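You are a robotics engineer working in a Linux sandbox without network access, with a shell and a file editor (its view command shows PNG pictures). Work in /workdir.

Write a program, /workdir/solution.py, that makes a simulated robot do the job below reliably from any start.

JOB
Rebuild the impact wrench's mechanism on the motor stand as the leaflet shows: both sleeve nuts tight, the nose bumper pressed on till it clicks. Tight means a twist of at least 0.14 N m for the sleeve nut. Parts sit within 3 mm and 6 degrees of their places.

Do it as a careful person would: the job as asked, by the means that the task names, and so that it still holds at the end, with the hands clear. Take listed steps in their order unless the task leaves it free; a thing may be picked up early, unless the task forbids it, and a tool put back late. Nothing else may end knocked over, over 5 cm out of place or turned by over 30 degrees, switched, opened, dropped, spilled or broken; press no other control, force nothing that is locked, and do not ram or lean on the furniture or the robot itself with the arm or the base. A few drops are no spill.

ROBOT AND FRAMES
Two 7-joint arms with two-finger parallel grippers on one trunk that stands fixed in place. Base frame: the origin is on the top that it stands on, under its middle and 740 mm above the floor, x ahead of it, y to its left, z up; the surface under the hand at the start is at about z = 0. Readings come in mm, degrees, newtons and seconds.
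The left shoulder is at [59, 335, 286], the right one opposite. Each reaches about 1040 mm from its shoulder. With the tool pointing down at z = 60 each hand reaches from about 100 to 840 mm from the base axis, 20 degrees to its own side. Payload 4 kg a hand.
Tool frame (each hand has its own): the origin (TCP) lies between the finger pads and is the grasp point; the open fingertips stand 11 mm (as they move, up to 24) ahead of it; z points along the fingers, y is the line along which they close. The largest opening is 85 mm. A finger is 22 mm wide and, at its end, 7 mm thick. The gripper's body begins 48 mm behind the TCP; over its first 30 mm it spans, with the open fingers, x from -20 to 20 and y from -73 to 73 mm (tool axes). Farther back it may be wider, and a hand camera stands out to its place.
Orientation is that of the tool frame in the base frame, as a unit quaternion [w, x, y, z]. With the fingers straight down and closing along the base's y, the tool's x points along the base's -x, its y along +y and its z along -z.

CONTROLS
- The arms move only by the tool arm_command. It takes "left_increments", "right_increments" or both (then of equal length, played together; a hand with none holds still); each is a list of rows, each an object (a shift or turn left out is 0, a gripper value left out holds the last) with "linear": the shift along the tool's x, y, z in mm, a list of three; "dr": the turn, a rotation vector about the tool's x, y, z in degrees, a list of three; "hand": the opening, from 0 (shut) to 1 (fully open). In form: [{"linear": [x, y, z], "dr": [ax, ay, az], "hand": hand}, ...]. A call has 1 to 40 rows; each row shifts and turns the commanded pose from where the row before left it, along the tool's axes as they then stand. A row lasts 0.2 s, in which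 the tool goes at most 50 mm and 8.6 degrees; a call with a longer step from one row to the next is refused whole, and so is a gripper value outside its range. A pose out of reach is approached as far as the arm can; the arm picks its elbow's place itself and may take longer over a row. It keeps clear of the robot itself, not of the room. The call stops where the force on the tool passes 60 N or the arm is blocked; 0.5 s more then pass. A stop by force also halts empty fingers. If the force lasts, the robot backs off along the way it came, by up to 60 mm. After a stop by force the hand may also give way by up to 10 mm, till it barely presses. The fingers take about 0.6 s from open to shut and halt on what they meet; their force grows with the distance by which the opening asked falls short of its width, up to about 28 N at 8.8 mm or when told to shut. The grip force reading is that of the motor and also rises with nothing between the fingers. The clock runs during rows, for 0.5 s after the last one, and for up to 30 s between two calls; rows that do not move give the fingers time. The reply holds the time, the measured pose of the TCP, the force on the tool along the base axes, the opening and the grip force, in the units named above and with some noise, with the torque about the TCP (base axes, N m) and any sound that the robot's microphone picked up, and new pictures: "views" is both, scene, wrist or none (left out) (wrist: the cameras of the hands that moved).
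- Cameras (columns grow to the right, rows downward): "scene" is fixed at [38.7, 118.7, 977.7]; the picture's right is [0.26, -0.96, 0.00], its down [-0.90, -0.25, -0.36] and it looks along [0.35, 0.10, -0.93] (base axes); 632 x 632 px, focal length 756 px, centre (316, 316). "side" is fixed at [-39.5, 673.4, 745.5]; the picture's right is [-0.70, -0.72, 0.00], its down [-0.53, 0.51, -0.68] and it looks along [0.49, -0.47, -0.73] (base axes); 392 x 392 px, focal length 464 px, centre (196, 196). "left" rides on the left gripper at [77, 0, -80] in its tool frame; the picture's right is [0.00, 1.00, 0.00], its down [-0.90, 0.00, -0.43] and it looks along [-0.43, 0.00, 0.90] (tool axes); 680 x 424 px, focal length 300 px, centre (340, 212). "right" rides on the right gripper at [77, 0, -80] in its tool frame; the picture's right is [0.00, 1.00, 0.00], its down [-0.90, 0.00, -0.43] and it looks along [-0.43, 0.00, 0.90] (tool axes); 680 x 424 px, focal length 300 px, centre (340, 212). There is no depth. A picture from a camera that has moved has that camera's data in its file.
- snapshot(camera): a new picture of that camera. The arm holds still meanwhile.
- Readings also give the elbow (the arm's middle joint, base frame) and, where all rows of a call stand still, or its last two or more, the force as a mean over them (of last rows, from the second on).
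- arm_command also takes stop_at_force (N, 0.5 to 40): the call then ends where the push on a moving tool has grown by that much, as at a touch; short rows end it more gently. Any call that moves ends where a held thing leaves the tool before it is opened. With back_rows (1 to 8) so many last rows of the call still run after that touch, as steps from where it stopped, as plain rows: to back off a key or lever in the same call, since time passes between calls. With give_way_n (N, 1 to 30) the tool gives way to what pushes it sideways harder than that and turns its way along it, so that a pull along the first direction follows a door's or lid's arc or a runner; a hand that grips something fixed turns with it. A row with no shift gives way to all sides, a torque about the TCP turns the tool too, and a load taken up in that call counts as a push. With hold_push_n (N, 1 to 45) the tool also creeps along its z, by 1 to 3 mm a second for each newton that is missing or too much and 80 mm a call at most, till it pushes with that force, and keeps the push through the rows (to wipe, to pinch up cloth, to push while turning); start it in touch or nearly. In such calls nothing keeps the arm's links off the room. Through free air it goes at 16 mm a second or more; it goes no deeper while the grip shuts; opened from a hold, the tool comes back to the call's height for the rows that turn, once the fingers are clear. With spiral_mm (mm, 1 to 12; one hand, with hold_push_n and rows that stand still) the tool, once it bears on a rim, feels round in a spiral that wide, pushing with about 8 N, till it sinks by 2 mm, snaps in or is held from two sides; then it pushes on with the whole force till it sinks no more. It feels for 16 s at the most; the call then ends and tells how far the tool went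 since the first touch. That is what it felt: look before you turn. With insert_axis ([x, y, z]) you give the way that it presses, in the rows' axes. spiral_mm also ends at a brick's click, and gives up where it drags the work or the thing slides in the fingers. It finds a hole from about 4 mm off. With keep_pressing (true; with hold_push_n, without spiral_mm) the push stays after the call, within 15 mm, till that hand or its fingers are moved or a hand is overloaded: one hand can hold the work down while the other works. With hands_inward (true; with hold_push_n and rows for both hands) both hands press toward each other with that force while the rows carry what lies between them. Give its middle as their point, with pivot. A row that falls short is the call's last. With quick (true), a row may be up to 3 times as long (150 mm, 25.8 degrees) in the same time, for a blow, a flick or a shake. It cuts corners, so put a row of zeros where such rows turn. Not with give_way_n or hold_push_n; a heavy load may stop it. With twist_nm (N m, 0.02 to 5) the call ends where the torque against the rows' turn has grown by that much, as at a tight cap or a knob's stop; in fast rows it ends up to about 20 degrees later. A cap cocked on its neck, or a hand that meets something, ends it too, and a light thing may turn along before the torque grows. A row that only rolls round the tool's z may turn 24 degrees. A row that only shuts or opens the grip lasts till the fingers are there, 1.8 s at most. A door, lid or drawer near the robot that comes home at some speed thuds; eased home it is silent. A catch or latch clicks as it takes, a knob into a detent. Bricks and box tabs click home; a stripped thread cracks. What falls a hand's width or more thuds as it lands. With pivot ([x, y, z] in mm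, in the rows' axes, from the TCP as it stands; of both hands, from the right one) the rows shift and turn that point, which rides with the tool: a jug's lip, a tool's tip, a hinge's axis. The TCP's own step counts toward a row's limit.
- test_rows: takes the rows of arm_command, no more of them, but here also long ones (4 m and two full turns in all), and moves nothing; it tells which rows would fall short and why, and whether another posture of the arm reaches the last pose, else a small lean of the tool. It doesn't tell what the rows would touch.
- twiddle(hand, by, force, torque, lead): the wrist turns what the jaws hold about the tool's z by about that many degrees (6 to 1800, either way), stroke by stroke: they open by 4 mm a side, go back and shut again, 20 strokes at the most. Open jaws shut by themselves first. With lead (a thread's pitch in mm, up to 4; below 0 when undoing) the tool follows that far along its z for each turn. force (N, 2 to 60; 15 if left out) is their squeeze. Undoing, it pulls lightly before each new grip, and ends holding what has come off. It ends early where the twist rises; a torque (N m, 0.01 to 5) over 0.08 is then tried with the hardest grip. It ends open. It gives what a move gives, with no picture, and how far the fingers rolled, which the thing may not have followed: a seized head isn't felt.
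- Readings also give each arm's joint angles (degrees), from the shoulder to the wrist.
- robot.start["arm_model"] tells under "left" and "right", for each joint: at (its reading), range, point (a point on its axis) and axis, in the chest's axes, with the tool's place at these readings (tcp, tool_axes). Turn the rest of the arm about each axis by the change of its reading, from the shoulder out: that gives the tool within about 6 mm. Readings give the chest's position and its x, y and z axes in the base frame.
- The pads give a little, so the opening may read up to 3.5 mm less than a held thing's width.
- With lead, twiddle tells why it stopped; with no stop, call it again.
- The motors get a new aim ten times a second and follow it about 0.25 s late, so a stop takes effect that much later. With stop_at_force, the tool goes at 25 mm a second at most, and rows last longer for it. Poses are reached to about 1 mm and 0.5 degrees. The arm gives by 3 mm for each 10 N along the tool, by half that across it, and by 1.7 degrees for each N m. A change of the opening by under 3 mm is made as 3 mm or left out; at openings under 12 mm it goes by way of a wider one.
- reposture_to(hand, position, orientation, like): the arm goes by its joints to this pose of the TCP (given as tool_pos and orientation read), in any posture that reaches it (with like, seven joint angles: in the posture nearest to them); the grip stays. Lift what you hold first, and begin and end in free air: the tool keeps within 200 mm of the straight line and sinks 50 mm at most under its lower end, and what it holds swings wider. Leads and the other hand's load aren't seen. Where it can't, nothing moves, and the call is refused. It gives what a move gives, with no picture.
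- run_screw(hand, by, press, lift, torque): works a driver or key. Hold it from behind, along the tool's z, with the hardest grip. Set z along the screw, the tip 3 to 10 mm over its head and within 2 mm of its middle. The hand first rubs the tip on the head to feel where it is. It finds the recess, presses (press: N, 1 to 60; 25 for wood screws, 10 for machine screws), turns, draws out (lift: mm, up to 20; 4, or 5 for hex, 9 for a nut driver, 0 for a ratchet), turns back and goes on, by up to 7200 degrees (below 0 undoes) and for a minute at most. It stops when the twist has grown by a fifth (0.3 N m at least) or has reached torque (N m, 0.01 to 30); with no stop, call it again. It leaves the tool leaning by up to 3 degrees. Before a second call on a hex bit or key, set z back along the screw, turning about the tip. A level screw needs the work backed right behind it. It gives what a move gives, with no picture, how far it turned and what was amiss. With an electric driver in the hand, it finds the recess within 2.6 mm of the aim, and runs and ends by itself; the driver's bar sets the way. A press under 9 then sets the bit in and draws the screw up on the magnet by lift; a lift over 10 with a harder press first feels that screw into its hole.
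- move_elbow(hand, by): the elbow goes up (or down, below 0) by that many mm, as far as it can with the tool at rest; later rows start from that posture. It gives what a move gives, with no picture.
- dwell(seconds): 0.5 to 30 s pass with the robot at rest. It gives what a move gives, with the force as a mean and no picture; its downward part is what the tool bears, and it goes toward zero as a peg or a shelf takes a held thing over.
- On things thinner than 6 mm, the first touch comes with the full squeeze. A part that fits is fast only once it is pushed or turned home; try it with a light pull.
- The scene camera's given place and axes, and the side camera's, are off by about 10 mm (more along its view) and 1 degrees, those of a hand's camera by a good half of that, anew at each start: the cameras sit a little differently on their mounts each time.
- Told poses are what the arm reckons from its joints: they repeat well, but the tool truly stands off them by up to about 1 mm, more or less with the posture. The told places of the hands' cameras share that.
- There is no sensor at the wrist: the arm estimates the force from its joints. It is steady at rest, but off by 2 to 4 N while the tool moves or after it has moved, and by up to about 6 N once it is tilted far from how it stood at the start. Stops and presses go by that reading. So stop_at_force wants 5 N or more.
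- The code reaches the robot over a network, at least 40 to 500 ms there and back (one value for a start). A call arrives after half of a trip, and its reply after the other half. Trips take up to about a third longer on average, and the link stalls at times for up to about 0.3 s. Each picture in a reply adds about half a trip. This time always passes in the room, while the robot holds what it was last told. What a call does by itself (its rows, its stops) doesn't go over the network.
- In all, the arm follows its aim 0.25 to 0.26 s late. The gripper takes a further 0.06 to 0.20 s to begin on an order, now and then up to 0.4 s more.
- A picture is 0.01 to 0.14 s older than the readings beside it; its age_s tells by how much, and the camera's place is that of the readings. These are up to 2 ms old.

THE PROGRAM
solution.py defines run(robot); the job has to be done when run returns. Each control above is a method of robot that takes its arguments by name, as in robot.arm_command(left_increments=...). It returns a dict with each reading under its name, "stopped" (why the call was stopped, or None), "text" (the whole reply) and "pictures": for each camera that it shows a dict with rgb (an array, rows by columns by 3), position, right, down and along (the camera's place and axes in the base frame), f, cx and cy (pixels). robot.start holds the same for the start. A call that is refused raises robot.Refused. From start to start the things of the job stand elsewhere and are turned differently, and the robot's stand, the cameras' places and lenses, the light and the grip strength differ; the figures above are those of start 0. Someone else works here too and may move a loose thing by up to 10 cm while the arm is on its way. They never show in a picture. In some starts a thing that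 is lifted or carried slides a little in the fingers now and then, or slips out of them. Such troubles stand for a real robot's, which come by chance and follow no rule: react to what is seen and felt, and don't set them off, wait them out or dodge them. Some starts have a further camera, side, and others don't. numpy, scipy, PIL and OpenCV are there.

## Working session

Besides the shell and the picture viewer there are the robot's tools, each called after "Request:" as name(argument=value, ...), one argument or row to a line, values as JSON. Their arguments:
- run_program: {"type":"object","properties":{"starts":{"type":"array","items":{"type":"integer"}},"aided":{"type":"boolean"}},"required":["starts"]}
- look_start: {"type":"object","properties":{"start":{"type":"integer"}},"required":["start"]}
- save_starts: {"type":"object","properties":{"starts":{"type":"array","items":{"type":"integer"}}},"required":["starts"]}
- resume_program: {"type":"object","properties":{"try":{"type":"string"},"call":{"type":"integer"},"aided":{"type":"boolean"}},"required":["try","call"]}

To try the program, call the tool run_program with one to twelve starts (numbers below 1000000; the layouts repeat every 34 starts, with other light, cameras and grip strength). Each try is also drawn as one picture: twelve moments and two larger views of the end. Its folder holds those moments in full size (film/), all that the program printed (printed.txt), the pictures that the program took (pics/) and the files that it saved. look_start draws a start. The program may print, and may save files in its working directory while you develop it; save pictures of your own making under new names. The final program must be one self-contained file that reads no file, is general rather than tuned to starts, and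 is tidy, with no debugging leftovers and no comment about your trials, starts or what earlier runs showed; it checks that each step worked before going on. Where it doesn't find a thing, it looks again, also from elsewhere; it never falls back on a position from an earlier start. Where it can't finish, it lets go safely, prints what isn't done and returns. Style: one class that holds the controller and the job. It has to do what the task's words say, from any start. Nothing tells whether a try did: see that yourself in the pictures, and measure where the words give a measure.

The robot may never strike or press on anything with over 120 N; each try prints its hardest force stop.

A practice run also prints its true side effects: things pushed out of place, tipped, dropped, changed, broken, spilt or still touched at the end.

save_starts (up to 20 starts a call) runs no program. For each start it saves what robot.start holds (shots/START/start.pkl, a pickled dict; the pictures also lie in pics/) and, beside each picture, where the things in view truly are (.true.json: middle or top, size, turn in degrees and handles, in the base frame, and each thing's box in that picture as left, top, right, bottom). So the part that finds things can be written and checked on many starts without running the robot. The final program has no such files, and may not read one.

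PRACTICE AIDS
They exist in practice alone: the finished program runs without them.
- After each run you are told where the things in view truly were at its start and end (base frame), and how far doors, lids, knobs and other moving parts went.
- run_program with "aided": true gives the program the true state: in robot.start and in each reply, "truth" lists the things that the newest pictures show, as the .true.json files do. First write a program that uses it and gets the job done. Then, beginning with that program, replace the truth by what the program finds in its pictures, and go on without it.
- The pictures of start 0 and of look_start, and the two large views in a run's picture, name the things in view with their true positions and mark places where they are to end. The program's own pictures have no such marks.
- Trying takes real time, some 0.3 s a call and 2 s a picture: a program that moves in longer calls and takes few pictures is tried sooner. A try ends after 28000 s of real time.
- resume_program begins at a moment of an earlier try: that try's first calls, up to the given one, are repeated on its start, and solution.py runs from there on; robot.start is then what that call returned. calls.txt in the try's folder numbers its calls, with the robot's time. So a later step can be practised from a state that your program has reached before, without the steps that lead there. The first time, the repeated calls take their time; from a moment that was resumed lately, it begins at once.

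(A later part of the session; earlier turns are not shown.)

View /workdir/pics/m.png

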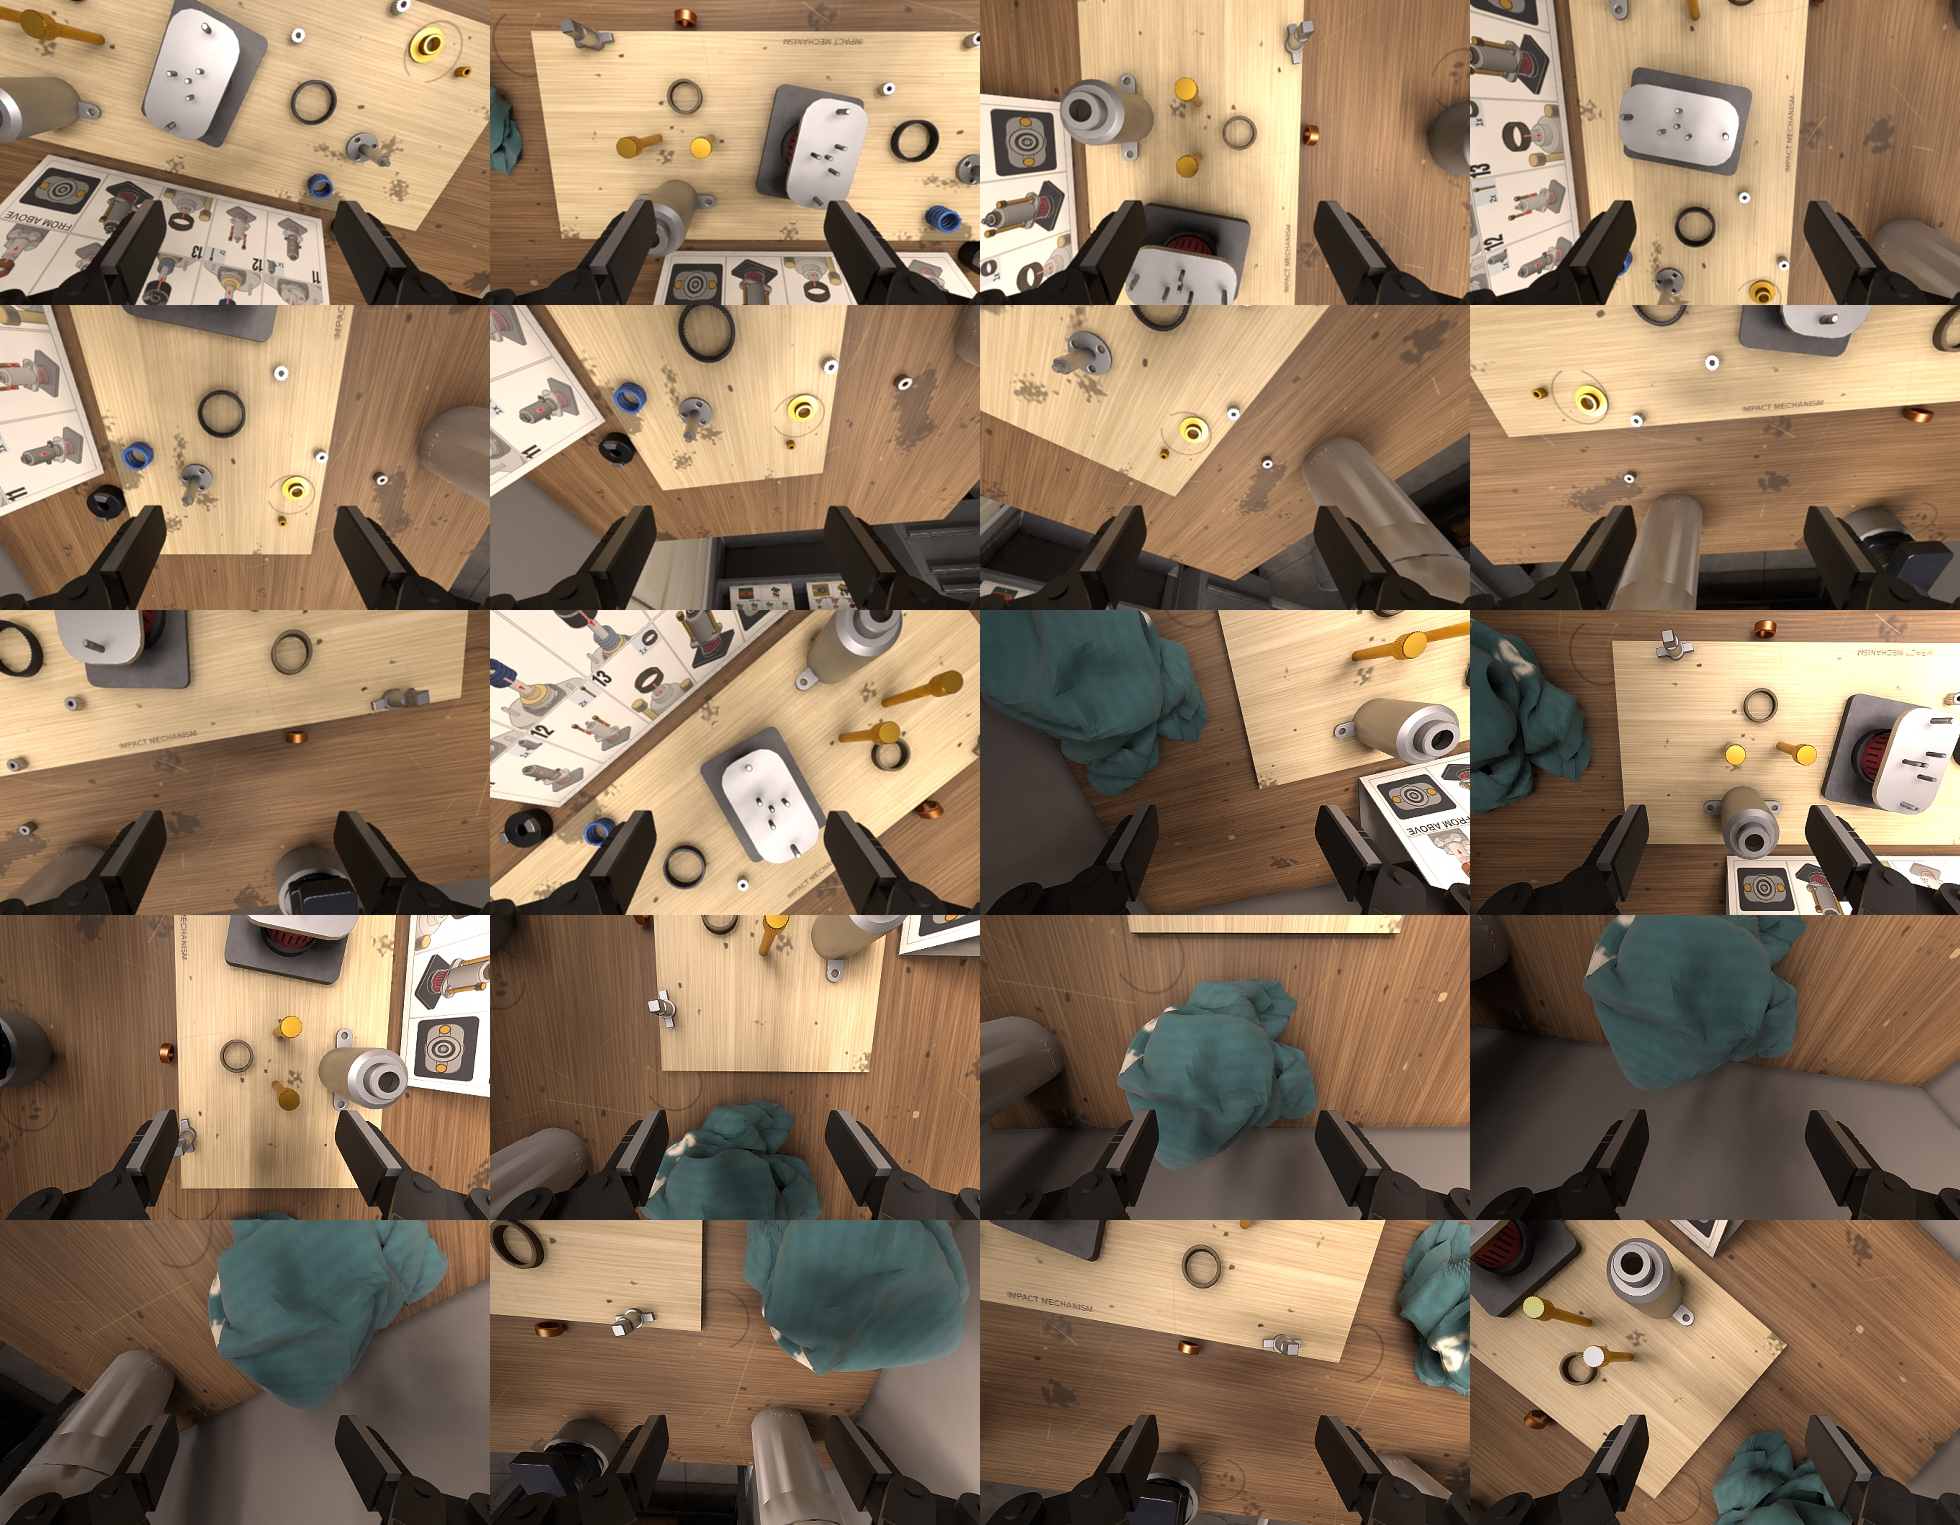

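```bash
cd /workdir && ls -la . dev runs && cat dev/base.py dev/kin.py dev/e5.py
```

```text
.:
total 84
drwxr-xr-x  7 agent agent  4096 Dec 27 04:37 .
drwxr-xr-x 22 root  root   4096 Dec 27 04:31 ..
-rw-r--r--  1 agent agent 47456 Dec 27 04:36 all.txt
drwxr-xr-x  2 agent agent  4096 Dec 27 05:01 dev
drwxr-xr-x  2 agent agent  4096 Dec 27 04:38 pics
drwxr-xr-x  8 agent agent  4096 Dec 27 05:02 runs
drwxr-xr-x 36 agent agent  4096 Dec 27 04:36 shots
-rw-r--r--  1 agent agent  5462 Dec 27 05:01 solution.py
drwxr-xr-x  3 agent agent  4096 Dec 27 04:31 start0

dev:
total 56
drwxr-xr-x 2 agent agent 4096 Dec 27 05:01 .
drwxr-xr-x 7 agent agent 4096 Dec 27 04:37 ..
-rw-r--r-- 1 agent agent 4582 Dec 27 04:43 ba.py
-rw-r--r-- 1 agent agent 2884 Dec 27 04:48 base.py
-rw-r--r-- 1 agent agent  404 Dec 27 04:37 e1.py
-rw-r--r-- 1 agent agent 1450 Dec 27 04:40 e2.py
-rw-r--r-- 1 agent agent 1721 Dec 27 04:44 e3.py
-rw-r--r-- 1 agent agent 2181 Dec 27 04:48 e4.py
-rw-r--r-- 1 agent agent 1149 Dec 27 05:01 e5.py
-rw-r--r-- 1 agent agent  784 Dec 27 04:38 geo.py
-rw-r--r-- 1 agent agent 1429 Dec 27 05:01 kin.py
-rw-r--r-- 1 agent agent  910 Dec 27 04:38 mont.py
-rw-r--r-- 1 agent agent  964 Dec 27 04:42 pm.py

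runs:
total 32
drwxr-xr-x 8 agent agent 4096 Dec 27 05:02 .
drwxr-xr-x 7 agent agent 4096 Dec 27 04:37 ..
drwxr-xr-x 3 agent agent 4096 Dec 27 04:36 003_start7
drwxr-xr-x 4 agent agent 4096 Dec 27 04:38 004_start0
drwxr-xr-x 4 agent agent 4096 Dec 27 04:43 005_start9
drwxr-xr-x 4 agent agent 4096 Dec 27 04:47 006_start9
drwxr-xr-x 4 agent agent 4096 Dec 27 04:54 007_start9
drwxr-xr-x 4 agent agent 4096 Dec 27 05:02 008_start0
import numpy as np, cv2, pickle, time
from scipy.spatial.transform import Rotation as Rot

def quat_to_R(q): return Rot.from_quat([q[1],q[2],q[3],q[0]]).as_matrix()
def R_to_quat(R):
    q=Rot.from_matrix(R).as_quat(); return [float(q[3]),float(q[0]),float(q[1]),float(q[2])]
def rv(axis,deg): 
    a=np.array(axis,float); return Rot.from_rotvec(a/np.linalg.norm(a)*np.radians(deg)).as_matrix()
DOWN=np.array([[-1,0,0],[0,1,0],[0,0,-1.]])
def down(yaw=0,pitch=0):
    return rv([0,0,1],yaw)@rv([0,1,0],-pitch)@DOWN

LOG=open('log.txt','w')
def log(*a): print(*a,file=LOG,flush=True)
CAM=np.array([77,0,-80.]); ALONG=np.array([-0.4305,0,0.9026])
def aim(target,dist,R): return np.array(target,float)-R@(CAM+ALONG*dist)
class B:
    def __init__(s,robot):
        s.r=robot; s.last=robot.start; s.n=0
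    def pose(s,h): return np.array(s.last[h+'_tool_pos'],float), quat_to_R(s.last[h+'_orientation'])
    def rows(s,p,R,p1,R1,step=45,turn=8,hand=None):
        w=Rot.from_matrix(R.T@R1).as_rotvec()
        n=max(1,int(np.ceil(max(np.linalg.norm(p1-p)/step,np.degrees(np.linalg.norm(w))/turn))))
        out=[];Rk=R
        for k in range(n):
            row={'linear':[float(v) for v in Rk.T@((p1-p)/n)],'dr':[float(v) for v in np.degrees(w/n)]}
            if hand is not None: row['hand']=hand
            out.append(row); Rk=Rk@Rot.from_rotvec(w/n).as_matrix()
        return out
    def cmd(s,h,rows,**kw):
        s.last=s.r.arm_command(**{h+'_increments':rows},**kw); return s.last
    def move(s,h,p1,R1=None,step=45,turn=8,hand=None,**kw):
        p,R=s.pose(h); p1=np.array(p1,float)
        if R1 is None: R1=R
        rows=s.rows(p,R,p1,R1,step,turn,hand)
        for i in range(0,len(rows),40):
            s.cmd(h,rows[i:i+40],**kw)
            if s.last['stopped']: break
        p,R=s.pose(h)
        log('move',h,p1.round(1),'err',(p-p1).round(2),np.degrees(Rot.from_matrix(R@R1.T).as_rotvec()).round(2),s.last['stopped'],'t',s.last['clock'],'j',s.last[h+'_joint angles'],'F',s.last[h+'_ft_force'],'w',s.last[h+'_width'])
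        return s.last
    def snap(s,c,name=None):
        r=s.r.snapshot(camera=c)
        pic=r['pictures'][c]
        pickle.dump({'pic':pic,'r':{k:v for k,v in r.items() if k!='pictures'}},open(f'{name or s.n}.pkl','wb')); s.n+=1
        return r

    def show(s,h,tag=''):
        l=s.last; log('  ',tag,l['clock'],l[h+'_tool_pos'],l[h+'_orientation'],'F',l[h+'_ft_force'],'T',l[h+'_wrist_torque'],'w',l[h+'_width'],l[h+'_gripper_force'],l['stopped'])
    def grip(s,h,w,n=1):
        s.cmd(h,[{'hand':w/85.}]*n); s.show(h,'grip')
    def fine(s,h,p,R,tol=0.3,n=6):
        for i in range(n):
            q,Q=s.pose(h)
            if np.linalg.norm(q-p)<tol and np.degrees(Rot.from_matrix(Q.T@R).magnitude())<0.35: break
            s.move(h,p,R)
def tip(w):
    return 11+57.15*(np.cos(np.arcsin((w/2-5.3)/57.15))-np.cos(np.radians(40.6)))
import numpy as np
from scipy.spatial.transform import Rotation
X,Y,Z=np.eye(3)
def turn(axis, degrees):
    return Rotation.from_rotvec(np.radians(degrees) * np.asarray(axis, float)).as_matrix()
def tool_down(yaw=0.0, pitch=0.0):
    return turn(Z, yaw) @ turn(Y, 180.0 - pitch)
def read_arm(model, chest):
    points = np.array(model['point'] + [model['tcp']], float)
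    axes = np.array(model['axis'] + model['tool_axes'], float)
    for i in range(7):
        undo = turn(axes[i] / np.linalg.norm(axes[i]), -model['at'][i])
        points[i + 1:] = (points[i + 1:] - points[i]) @ undo.T + points[i]
        axes[i + 1:] = axes[i + 1:] @ undo.T
    points += chest
    return dict(shoulder=np.array([points[0, 0], points[0, 1], points[1, 2]]), upper=points[3, 2] - points[1, 2],
        fore=points[5, 2] - points[3, 2], hand=points[7, 2] - points[5, 2], signs=np.round(axes[:7].sum(1)), tool=axes[7:].T, range=np.array(model['range'])),points,axes
def ik(arm,p,R):
    w=p-R[:,2]*arm['hand']-arm['shoulder']; d=np.linalg.norm(w); a,b=arm['upper'],arm['fore']
    if not abs(a-b)<d<a+b: return None
    az=np.degrees(np.arctan2(w[1],w[0]))
    lean=np.degrees(np.arccos(w[2]/d)-np.arccos((a*a+d*d-b*b)/(2*a*d)))
    bend=np.degrees(np.arccos((d*d-a*a-b*b)/(2*a*b)))
    rest=(turn(Z,az)@turn(Y,lean+bend)).T@R@arm['tool'].T
    return np.r_[az,lean,0,bend,Rotation.from_matrix(rest).as_euler('ZYZ',degrees=True)]*arm['signs']
def run(robot):
    b=B(robot)
    arms={h:read_arm(robot.start['arm_model'][h],np.array(robot.start['chest position']))[0] for h in ('left','right')}
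    def go(h,p,R):
        q=ik(arms[h],np.array(p,float),R); t=b.last['clock']
        try: b.last=robot.reposture_to(hand=h,position=[float(v) for v in p],orientation=R_to_quat(R),like=[float(v) for v in q])
        except robot.Refused as e: log('REFUSED',e); return
        P,Q=b.pose(h); log('go',h,np.round(p),(P-p).round(1),q.round(),b.last[h+'_joint angles'],round(b.last['clock']-t,1),b.last['stopped'],b.last['text'].split('\n')[-1])
    V=[((450,230),15,-5,310),((380,60),0,-15,300),((320,20),90,-20,290),((330,190),90,-15,290),((330,350),90,0,290),((360,470),80,18,345),((200,410),125,12,320),((170,250),175,5,310),((190,60),170,-10,280),((420,150),140,-22,290)]
    park={'left':([250,480,350],tool_down(90)),'right':([240,-320,400],tool_down(-90))}
    go('left',*park['left'])
    for h,sg in (('right',-1),('left',1)):
        for k,((x,y),yaw,pitch,d) in enumerate(V):
            R=tool_down(sg*yaw,pitch); go(h,aim([x,sg*y,12],d,R),R); b.snap(h,f'{h}{k}')
        go(h,*park[h])
```

```bash
cd /workdir && cat dev/geo.py dev/ba.py dev/pm.py; head -c 3000 all.txt
```

```text
import numpy as np, json, pickle, cv2
def load(f):
    if f.endswith('.pkl'):
        return pickle.load(open(f,'rb'))['pic']
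    c=json.load(open(f[:-4]+'.json'))
    c={k:(np.array(v) if isinstance(v,list) else v) for k,v in c.items()}
    c['rgb']=cv2.imread(f)[:,:,::-1].copy()
    return c
def ray(c,u,v): return np.array(c['along'])+np.array(c['right'])*(u-c['cx'])/c['f']+np.array(c['down'])*(v-c['cy'])/c['f']
def tri(obs):
    A=np.zeros((3,3));b=np.zeros(3)
    for c,u,v in obs:
        d=ray(c,u,v);d/=np.linalg.norm(d);P=np.eye(3)-np.outer(d,d);A+=P;b+=P@np.array(c['position'])
    return np.linalg.solve(A,b)
def proj(c,P):
    d=np.asarray(P,float)-c['position']; z=d@c['along']
    return np.stack([c['cx']+c['f']*(d@c['right'])/z,c['cy']+c['f']*(d@c['down'])/z],-1)
import numpy as np, cv2, glob, pickle, sys, itertools
from scipy.spatial.transform import Rotation as Rot
from scipy.optimize import least_squares
from scipy.sparse import lil_matrix
sys.path.insert(0,'/workdir/dev')
from geo import load
def Rc(c):
    M=np.stack([c['right'],c['down'],c['along']],1); U,_,V=np.linalg.svd(M); return U@V
def tracks(pics,maxgap=None):
    sift=cv2.SIFT_create(3000,contrastThreshold=0.012,enable_precise_upscale=True)
    F=[]
    for c in pics:
        g=cv2.cvtColor(c['rgb'],cv2.COLOR_RGB2GRAY)
        m=np.full(g.shape,255,np.uint8); m[262:,:250]=0; m[262:,430:]=0
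        k,d=sift.detectAndCompute(g,m); d=np.sqrt(d/d.sum(1,keepdims=True))
        F.append((np.array([p.pt for p in k]),d))
    par={}
    def find(a):
        while par.setdefault(a,a)!=a: a=par[a]
        return a
    for i,j in itertools.combinations(range(len(pics)),2):
        if np.linalg.norm(pics[i]['position']-pics[j]['position'])>450: continue
        S=F[i][1]@F[j][1].T; b=S.argmax(1); s=np.sort(S,1); d1=np.sqrt(np.maximum(2-2*s[:,-1],0)); d2=np.sqrt(np.maximum(2-2*s[:,-2],1e-9))
        ok=(d1<0.75*d2)&(S.argmax(0)[b]==np.arange(len(b)))
        a=np.nonzero(ok)[0]; b=b[ok]
        if len(a)<12: continue
        E,m=cv2.findFundamentalMat(F[i][0][a],F[j][0][b],cv2.FM_RANSAC,1.0,0.999)
        if m is None or m.sum()<10: continue
        for x,y in zip(a[m[:,0]>0],b[m[:,0]>0]):
            par[find((i,x))]=find((j,y))
    G={}
    for n in list(par): G.setdefault(find(n),[]).append(n)
    T=[]
    for g in G.values():
        if len(set(i for i,_ in g))==len(g) and len(g)>=3: T.append([(i,F[i][0][k]) for i,k in g])
    return T
def solve(pics,T,free_pose=True,verbose=True):
    R0=np.array([Rc(c) for c in pics]); P0=np.array([c['position'] for c in pics]); n=len(pics)
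    X=[];T2=[]
    for t in T:
        A=np.zeros((3,3));b=np.zeros(3);D=[]
        for i,uv in t:
            d=R0[i]@np.array([(uv[0]-340)/300.4,(uv[1]-212)/300.4,1]);d/=np.linalg.norm(d);M=np.eye(3)-np.outer(d,d);A+=M;b+=M@P0[i];D.append(d)
        if np.linalg.eigvalsh(A)[0]<0.02: continue
        x=np.linalg.solve(A,b)
        e=[np.linalg.norm(np.cross(x-P0[i],d))/np.linalg.norm(x-P0[i]) for (i,_),d in zip(t,D)]
        if max(e)<0.08 and -30<x[2]<400: X.append(x);T2.append(t)
    X=np.array(X); I=np.array([i for t in T2 for i,_ in t]); J=np.array([j for j,t in enumerate(T2) for _ in t]); UV=np.array([uv for t in T2 for _,uv in t])
    ng=11
    def cams(p):
        g=p[:ng]; e=p[ng:ng+6*n].reshape(n,6)
        R=R0@Rot.from_rotvec(g[3:6]/1000).as_matrix(); P=P0+R0@g[:3]
        R=Rot.from_rotvec(e[:,3:]/1000).as_matrix()@R; P=P+e[:,:3]
        return R,P,g,e
    def res(p):
        R,P,g,e=cams(p); X=p[ng+6*n:].reshape(-1,3)
        q=np.einsum('nij,ni->nj',R[I],X[J]-P[I]); xy=q[:,:2]/q[:,2:]; r2=(xy**2).sum(1,keepdims=True)
        uv=xy*(300.4+g[6])*(1+g[7]/1000*r2+g[10]/1000*r2**2)+[340+g[8],212+g[9]]
        w=0.3 if free_pose else 100
        return np.concatenate([(uv-UV).ravel(),(e*[w/.5,w/.5,w/.5,w/1,w/1,w/1]).ravel()])
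    p=np.concatenate([np.zeros(ng+6*n),X.ravel()])
    S=lil_matrix((2*len(I)+6*n,len(p)),dtype=int); r=np.arange(len(I))
    for k in range(2):
        S[2*r+k,:ng]=1
        for m in range(6): S[2*r+k,ng+6*I+m]=1
        for m in range(3): S[2*r+k,ng+6*n+3*J+m]=1
    for k in range(6*n): S[2*len(I)+k,ng+k]=1
    from scipy.optimize._numdiff import approx_derivative,group_columns
    import scipy.sparse as sp, scipy.sparse.linalg as sla
    S=S.tocsr(); gr=group_columns(S)
    for it in range(25):
        r=res(p); Jm=approx_derivative(res,p,method='2-point',abs_step=1e-4,sparsity=(S,gr))
        e=np.linalg.norm(r[:2*len(I)].reshape(-1,2),axis=1); sc=max(0.5,8*0.6**it)
        w=np.concatenate([np.repeat(1/(1+(e/sc)**2),2),np.ones(6*n)])
        H=(Jm.T@sp.diags(w)@Jm+1e-6*sp.eye(len(p))).tocsc()
        p=p-sla.spsolve(H,Jm.T@(w*r),permc_spec='MMD_AT_PLUS_A')
    R,P,g,ee=cams(p); X=p[ng+6*n:].reshape(-1,3)
    if verbose:
        print('pts',len(X),'obs',len(I),'med err',np.median(e).round(3),'g',g.round(2)); 
        h,b=np.histogram(X[:,2],np.arange(-10,25,.5)); print([(float(x),int(y)) for x,y in zip(b,h) if y>len(X)/60])
    return R,P,g,ee,X,np.bincount(I,minlength=n)
if __name__=='__main__':
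    fs=sys.argv[1:]; pics=[load(f) for f in fs]
    T=tracks(pics)
    R,P,g,e,X,cnt=solve(pics,T)
    np.set_printoptions(suppress=True,linewidth=150)
    for f,x,c in zip(fs,e,cnt): print(f,x.round(2),c)
    for f,c,r,p in zip(fs,pics,R,P):
        pickle.dump({'R':r,'P':p,'g':g},open(f+'.cam','wb'))
import sys,pickle,argparse,numpy as np,cv2
sys.path.insert(0,'/workdir/dev')
from geo import load
a=argparse.ArgumentParser();a.add_argument('files',nargs='+');a.add_argument('-o',default='/workdir/pics/m.png');a.add_argument('-c',type=int,default=2);a.add_argument('-s',type=float,default=1);a.add_argument('-r',action='store_true');a.add_argument('-g',type=float,default=1);a.add_argument('--crop',type=int,nargs=4)
a=a.parse_args()
ims=[]
for f in a.files:
    im=load(f)['rgb']
    if a.crop: im=im[a.crop[1]:a.crop[3],a.crop[0]:a.crop[2]]
    if a.r: im=im[::-1,::-1]
    im=(255*(im/255.)**a.g).astype(np.uint8)
    ims.append(cv2.resize(np.ascontiguousarray(im),None,fx=a.s,fy=a.s,interpolation=cv2.INTER_CUBIC))
h=max(i.shape[0] for i in ims);w=max(i.shape[1] for i in ims)
W=np.zeros((h*((len(ims)+a.c-1)//a.c),w*a.c,3),np.uint8)
for k,i in enumerate(ims): W[(k//a.c)*h:(k//a.c)*h+i.shape[0],(k%a.c)*w:(k%a.c)*w+i.shape[1]]=i
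cv2.imwrite(a.o,W[:,:,::-1])
--- 0 16 ['scene', 'right', 'left', 'side'] [357.9, 462.8, 356.3] [375.7, 15.2, 334.2] [-0.1, -0.0, 285.7] [ 38.7 118.7 977.7] 755.8 300.4
    motor stand [369.0, 150.0, 57.0] [144.0, 110.0, 89.0] 170.0 0 [12.0, 101.0] 
    sun gear [279.0, 449.0, 18.0] [11.0, 11.0, 12.0] 45.0 0 [12.0, 24.0] 
    planet gear [146.0, 383.0, 6.0] [15.0, 16.0, 12.0] -17.0 0 [0.0, 12.0] 
    planet gear [295.0, 245.0, 18.0] [15.0, 16.0, 12.0] -115.0 0 [12.0, 24.0] 
    planet gear [238.0, 343.0, 18.0] [15.0, 16.0, 12.0] 1.0 0 [12.0, 24.0] 
    ring gear [360.0, 290.0, 18.0] [54.0, 54.0, 12.0] 136.0 0 [12.0, 24.0] 
    cam shaft [399.0, 377.0, 43.0] [42.0, 42.0, 62.0] 25.0 0 [12.0, 74.0] 
    spring seat [264.0, 394.0, 19.0] [37.0, 37.0, 13.0] -150.0 0 [12.0, 25.0] 
    hammer spring [466.0, 340.0, 23.0] [31.0, 31.0, 22.0] -104.0 0 [12.0, 34.0] 
    impact hammer [533.0, 419.0, 14.0] [46.0, 46.0, 29.0] -106.0 0 [0.0, 29.0] 
    square drive anvil [238.0, -116.0, 37.0] [22.0, 46.0, 49.0] -170.0 0 [12.0, 61.0] 
    bronze bushing [213.0, -4.0, 13.0] [26.0, 26.0, 11.0] -95.0 90 [-5.0, 31.0] 
    hammer case [446.0, -26.0, 60.0] [112.0, 61.0, 96.0] -90.0 0 [12.0, 108.0] 
    sleeve nut [358.0, 24.0, 55.0] [21.0, 21.0, 86.0] -90.0 0 [12.0, 98.0] 
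    sleeve nut [358.0, -46.0, 55.0] [21.0, 21.0, 86.0] -90.0 0 [12.0, 98.0] 
    nose bumper [305.0, -7.0, 19.0] [42.0, 42.0, 13.0] -138.0 0 [12.0, 25.0] 
--- 1 16 ['scene', 'right', 'left', 'side'] [423.6, 340.6, 302.9] [375.4, -25.9, 357.4] [-0.1, 0.1, 285.7] [245.2 719.3 765.6] 718.9 300.4
    motor stand [285.0, 88.0, 57.0] [144.0, 110.0, 89.0] -18.0 0 [12.0, 101.0] 
    sun gear [314.0, 395.0, 18.0] [11.0, 11.0, 12.0] -174.0 0 [12.0, 24.0] 
    planet gear [276.0, 437.0, 6.0] [15.0, 16.0, 12.0] -47.0 0 [0.0, 12.0] 
    planet gear [161.0, 254.0, 6.0] [15.0, 16.0, 12.0] -115.0 0 [0.0, 12.0] 
    planet gear [268.0, 303.0, 18.0] [15.0, 16.0, 12.0] 96.0 0 [12.0, 24.0] 
    ring gear [308.0, 209.0, 18.0] [54.0, 54.0, 12.0] -90.0 0 [12.0, 24.0] 
    cam shaft [347.0, 306.0, 43.0] [42.0, 42.0, 62.0] -18.0 0 [12.0, 74.0] 
    spring seat [233.0, 236.0, 19.0] [37.0, 37.0, 13.0] -108.0 0 [12.0, 25.0] 
    hammer spring [408.0, 5.0, 23.0] [31.0, 31.0, 22.0] 39.0 0 [12.0, 34.0] 
    impact hammer [420.0, 279.0, 26.0] [46.0, 46.0, 29.0] -16.0 0 [12.0, 41.0] 
    square drive anvil [138.0, -186.0, 25.0] [22.0, 46.0, 49.0] -28.0 0 [0.0, 49.0] 
    bronze bushing [192.0, -71.0, 18.0] [26.0, 26.0, 11.0] 159.0 0 [12.0, 23.0] 
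    hammer case [416.0, -106.0, 60.0] [112.0, 61.0, 96.0] 73.0 0 [12.0, 108.0] 
    sleeve nut [308.0, -76.0, 55.0] [21.0, 21.0, 86.0] -90.0 0 [12.0, 98.0] 
    sleeve nut [308.0, -146.0, 55.0] [21.0, 21.0, 86.0] -90.0 0 [12.0, 98.0] 
    nose bumper [196.0, -300.0, 17.0] [42.0, 42.0, 13.0] -4.0 36 [-2.0, 36.0] 
--- 2 16 ['scene', 'right', 'left', 'side'] [416.9, 194.5, 372.0] [443.7, -120.0, 321.1] [-0.2, -0.1, 285.9] [ 442.8  829.8 1016.2] 868.2 300.4
    motor stand [381.0, -36.0, 57.0] [144.0, 110.0, 89.0] -90.0 0 [1
```

View /workdir/start0/pics/000_scene.png

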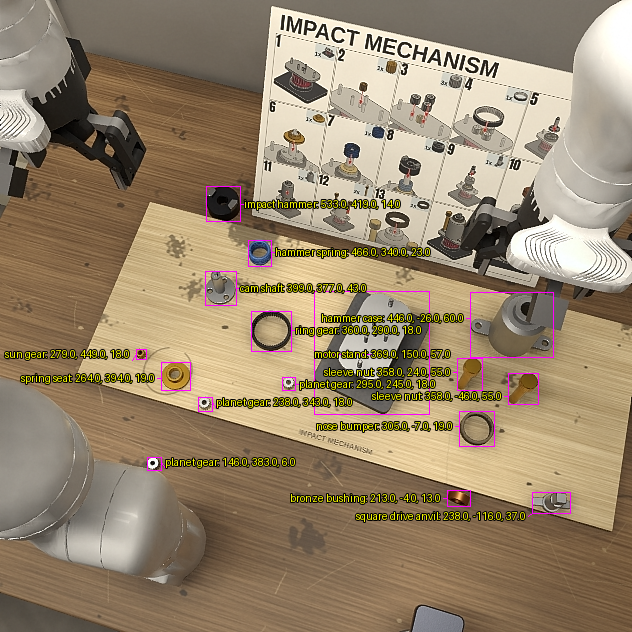

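```bash
cd /workdir && python3 dev/pm.py runs/008_start0/left?.pkl -c 3 -s 0.8 -o pics/m.png; ls runs/005_start9 runs/007_start9 | head -150; cat shots/0/pics/*scene*.true.json | head -c 1500
```

```text
runs/005_start9:
calL0.pkl
calL0.pkl.cam
calL1.pkl
calL1.pkl.cam
calL2.pkl
calL2.pkl.cam
calL3.pkl
calL3.pkl.cam
calL4.pkl
calL4.pkl.cam
calL5.pkl
calL5.pkl.cam
calL6.pkl
calL6.pkl.cam
calL7.pkl
calL7.pkl.cam
calL8.pkl
calL8.pkl.cam
calR0.pkl
calR0.pkl.cam
calR1.pkl
calR1.pkl.cam
calR2.pkl
calR2.pkl.cam
calR3.pkl
calR3.pkl.cam
calR4.pkl
calR4.pkl.cam
calR5.pkl
calR5.pkl.cam
calR6.pkl
calR6.pkl.cam
calR7.pkl
calR7.pkl.cam
calR8.pkl
calR8.pkl.cam
calls.txt
film
film.png
leaf16.pkl
leaf17.pkl
leaf18.pkl
leaf19.pkl
leaf20.pkl
leaf21.pkl
leaf22.pkl
leaf23.pkl
leaf24.pkl
leaf25.pkl
leaf26.pkl
pics
printed.txt
solution.py
stand10.pkl
stand10.pkl.cam
stand11.pkl
stand11.pkl.cam
stand12.pkl
stand12.pkl.cam
stand13.pkl
stand13.pkl.cam
stand14.pkl
stand14.pkl.cam
stand15.pkl
stand15.pkl.cam
stand9.pkl
stand9.pkl.cam

runs/007_start9:
anvil_h.pkl
anvil_p0.pkl
anvil_p1.pkl
anvil_p2.pkl
anvil_t0.pkl
anvil_t1.pkl
bumper_h.pkl
bumper_p0.pkl
bumper_p1.pkl
bumper_p2.pkl
bumper_t0.pkl
bumper_t1.pkl
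bushing_h.pkl
bushing_p0.pkl
bushing_p1.pkl
bushing_p2.pkl
bushing_t0.pkl
bushing_t1.pkl
calls.txt
case_h.pkl
case_p0.pkl
case_p1.pkl
case_p2.pkl
case_t0.pkl
case_t1.pkl
film
film.png
hammer_h.pkl
hammer_p0.pkl
hammer_p1.pkl
hammer_p2.pkl
hammer_t0.pkl
hammer_t1.pkl
log.txt
nut_h.pkl
nut_p0.pkl
nut_p1.pkl
nut_p2.pkl
nut_t0.pkl
nut_t1.pkl
pics
planet_h.pkl
planet_p0.pkl
planet_p1.pkl
planet_p2.pkl
planet_t0.pkl
planet_t1.pkl
printed.txt
ring_h.pkl
ring_p0.pkl
ring_p1.pkl
ring_p2.pkl
ring_t0.pkl
ring_t1.pkl
seat_h.pkl
seat_p0.pkl
seat_p1.pkl
seat_p2.pkl
seat_t0.pkl
seat_t1.pkl
shaft_h.pkl
shaft_p0.pkl
shaft_p1.pkl
shaft_p2.pkl
shaft_t0.pkl
shaft_t1.pkl
solution.py
spring_h.pkl
spring_p0.pkl
spring_p1.pkl
spring_p2.pkl
spring_t0.pkl
spring_t1.pkl
sun_h.pkl
sun_p0.pkl
sun_p1.pkl
sun_p2.pkl
sun_t0.pkl
sun_t1.pkl
{"time_s": 0.0, "things": [{"name": "motor stand", "centre": [369.0, 150.0, 57.0], "size": [144.0, 110.0, 89.0], "yaw": 170.0, "tilt": 0, "foot_top_z": [12.0, 101.0], "box": [314, 291, 429, 414]}, {"name": "sun gear", "centre": [279.0, 449.0, 18.0], "size": [11.0, 11.0, 12.0], "yaw": 45.0, "tilt": 0, "foot_top_z": [12.0, 24.0], "box": [136, 349, 146, 359]}, {"name": "planet gear", "centre": [146.0, 383.0, 6.0], "size": [15.0, 16.0, 12.0], "yaw": -17.0, "tilt": 0, "foot_top_z": [0.0, 12.0], "box": [147, 457, 161, 470]}, {"name": "planet gear", "centre": [295.0, 245.0, 18.0], "size": [15.0, 16.0, 12.0], "yaw": -115.0, "tilt": 0, "foot_top_z": [12.0, 24.0], "box": [282, 377, 295, 390]}, {"name": "planet gear", "centre": [238.0, 343.0, 18.0], "size": [15.0, 16.0, 12.0], "yaw": 1.0, "tilt": 0, "foot_top_z": [12.0, 24.0], "box": [198, 397, 212, 411]}, {"name": "ring gear", "centre": [360.0, 290.0, 18.0], "size": [54.0, 54.0, 12.0], "yaw": 136.0, "tilt": 0, "foot_top_z": [12.0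, 24.0], "box": [251, 311, 291, 351]}, {"name": "cam shaft", "centre": [399.0, 377.0, 43.0], "size": [42.0, 42.0, 62.0], "yaw": 25.0, "tilt": 0, "foot_top_z": [12.0, 74.0], "box": [205, 271, 236, 305]}, {"name": "spring seat", "centre": [264.0, 394.0, 19.0], "size": [37.0, 37.0, 13.0], "yaw": -150.0, "tilt": 0, "foot_top_z": [12.0, 25.0], "box": [161, 362, 190, 390]}, {"name": "hammer spring", "centre": [466.0, 340.0, 23.0], "size": [31.0, 31.0, 22.0], "yaw": -104.0, "tilt": 0, "foot_top_z": [12.0, 34.0], "box"
```

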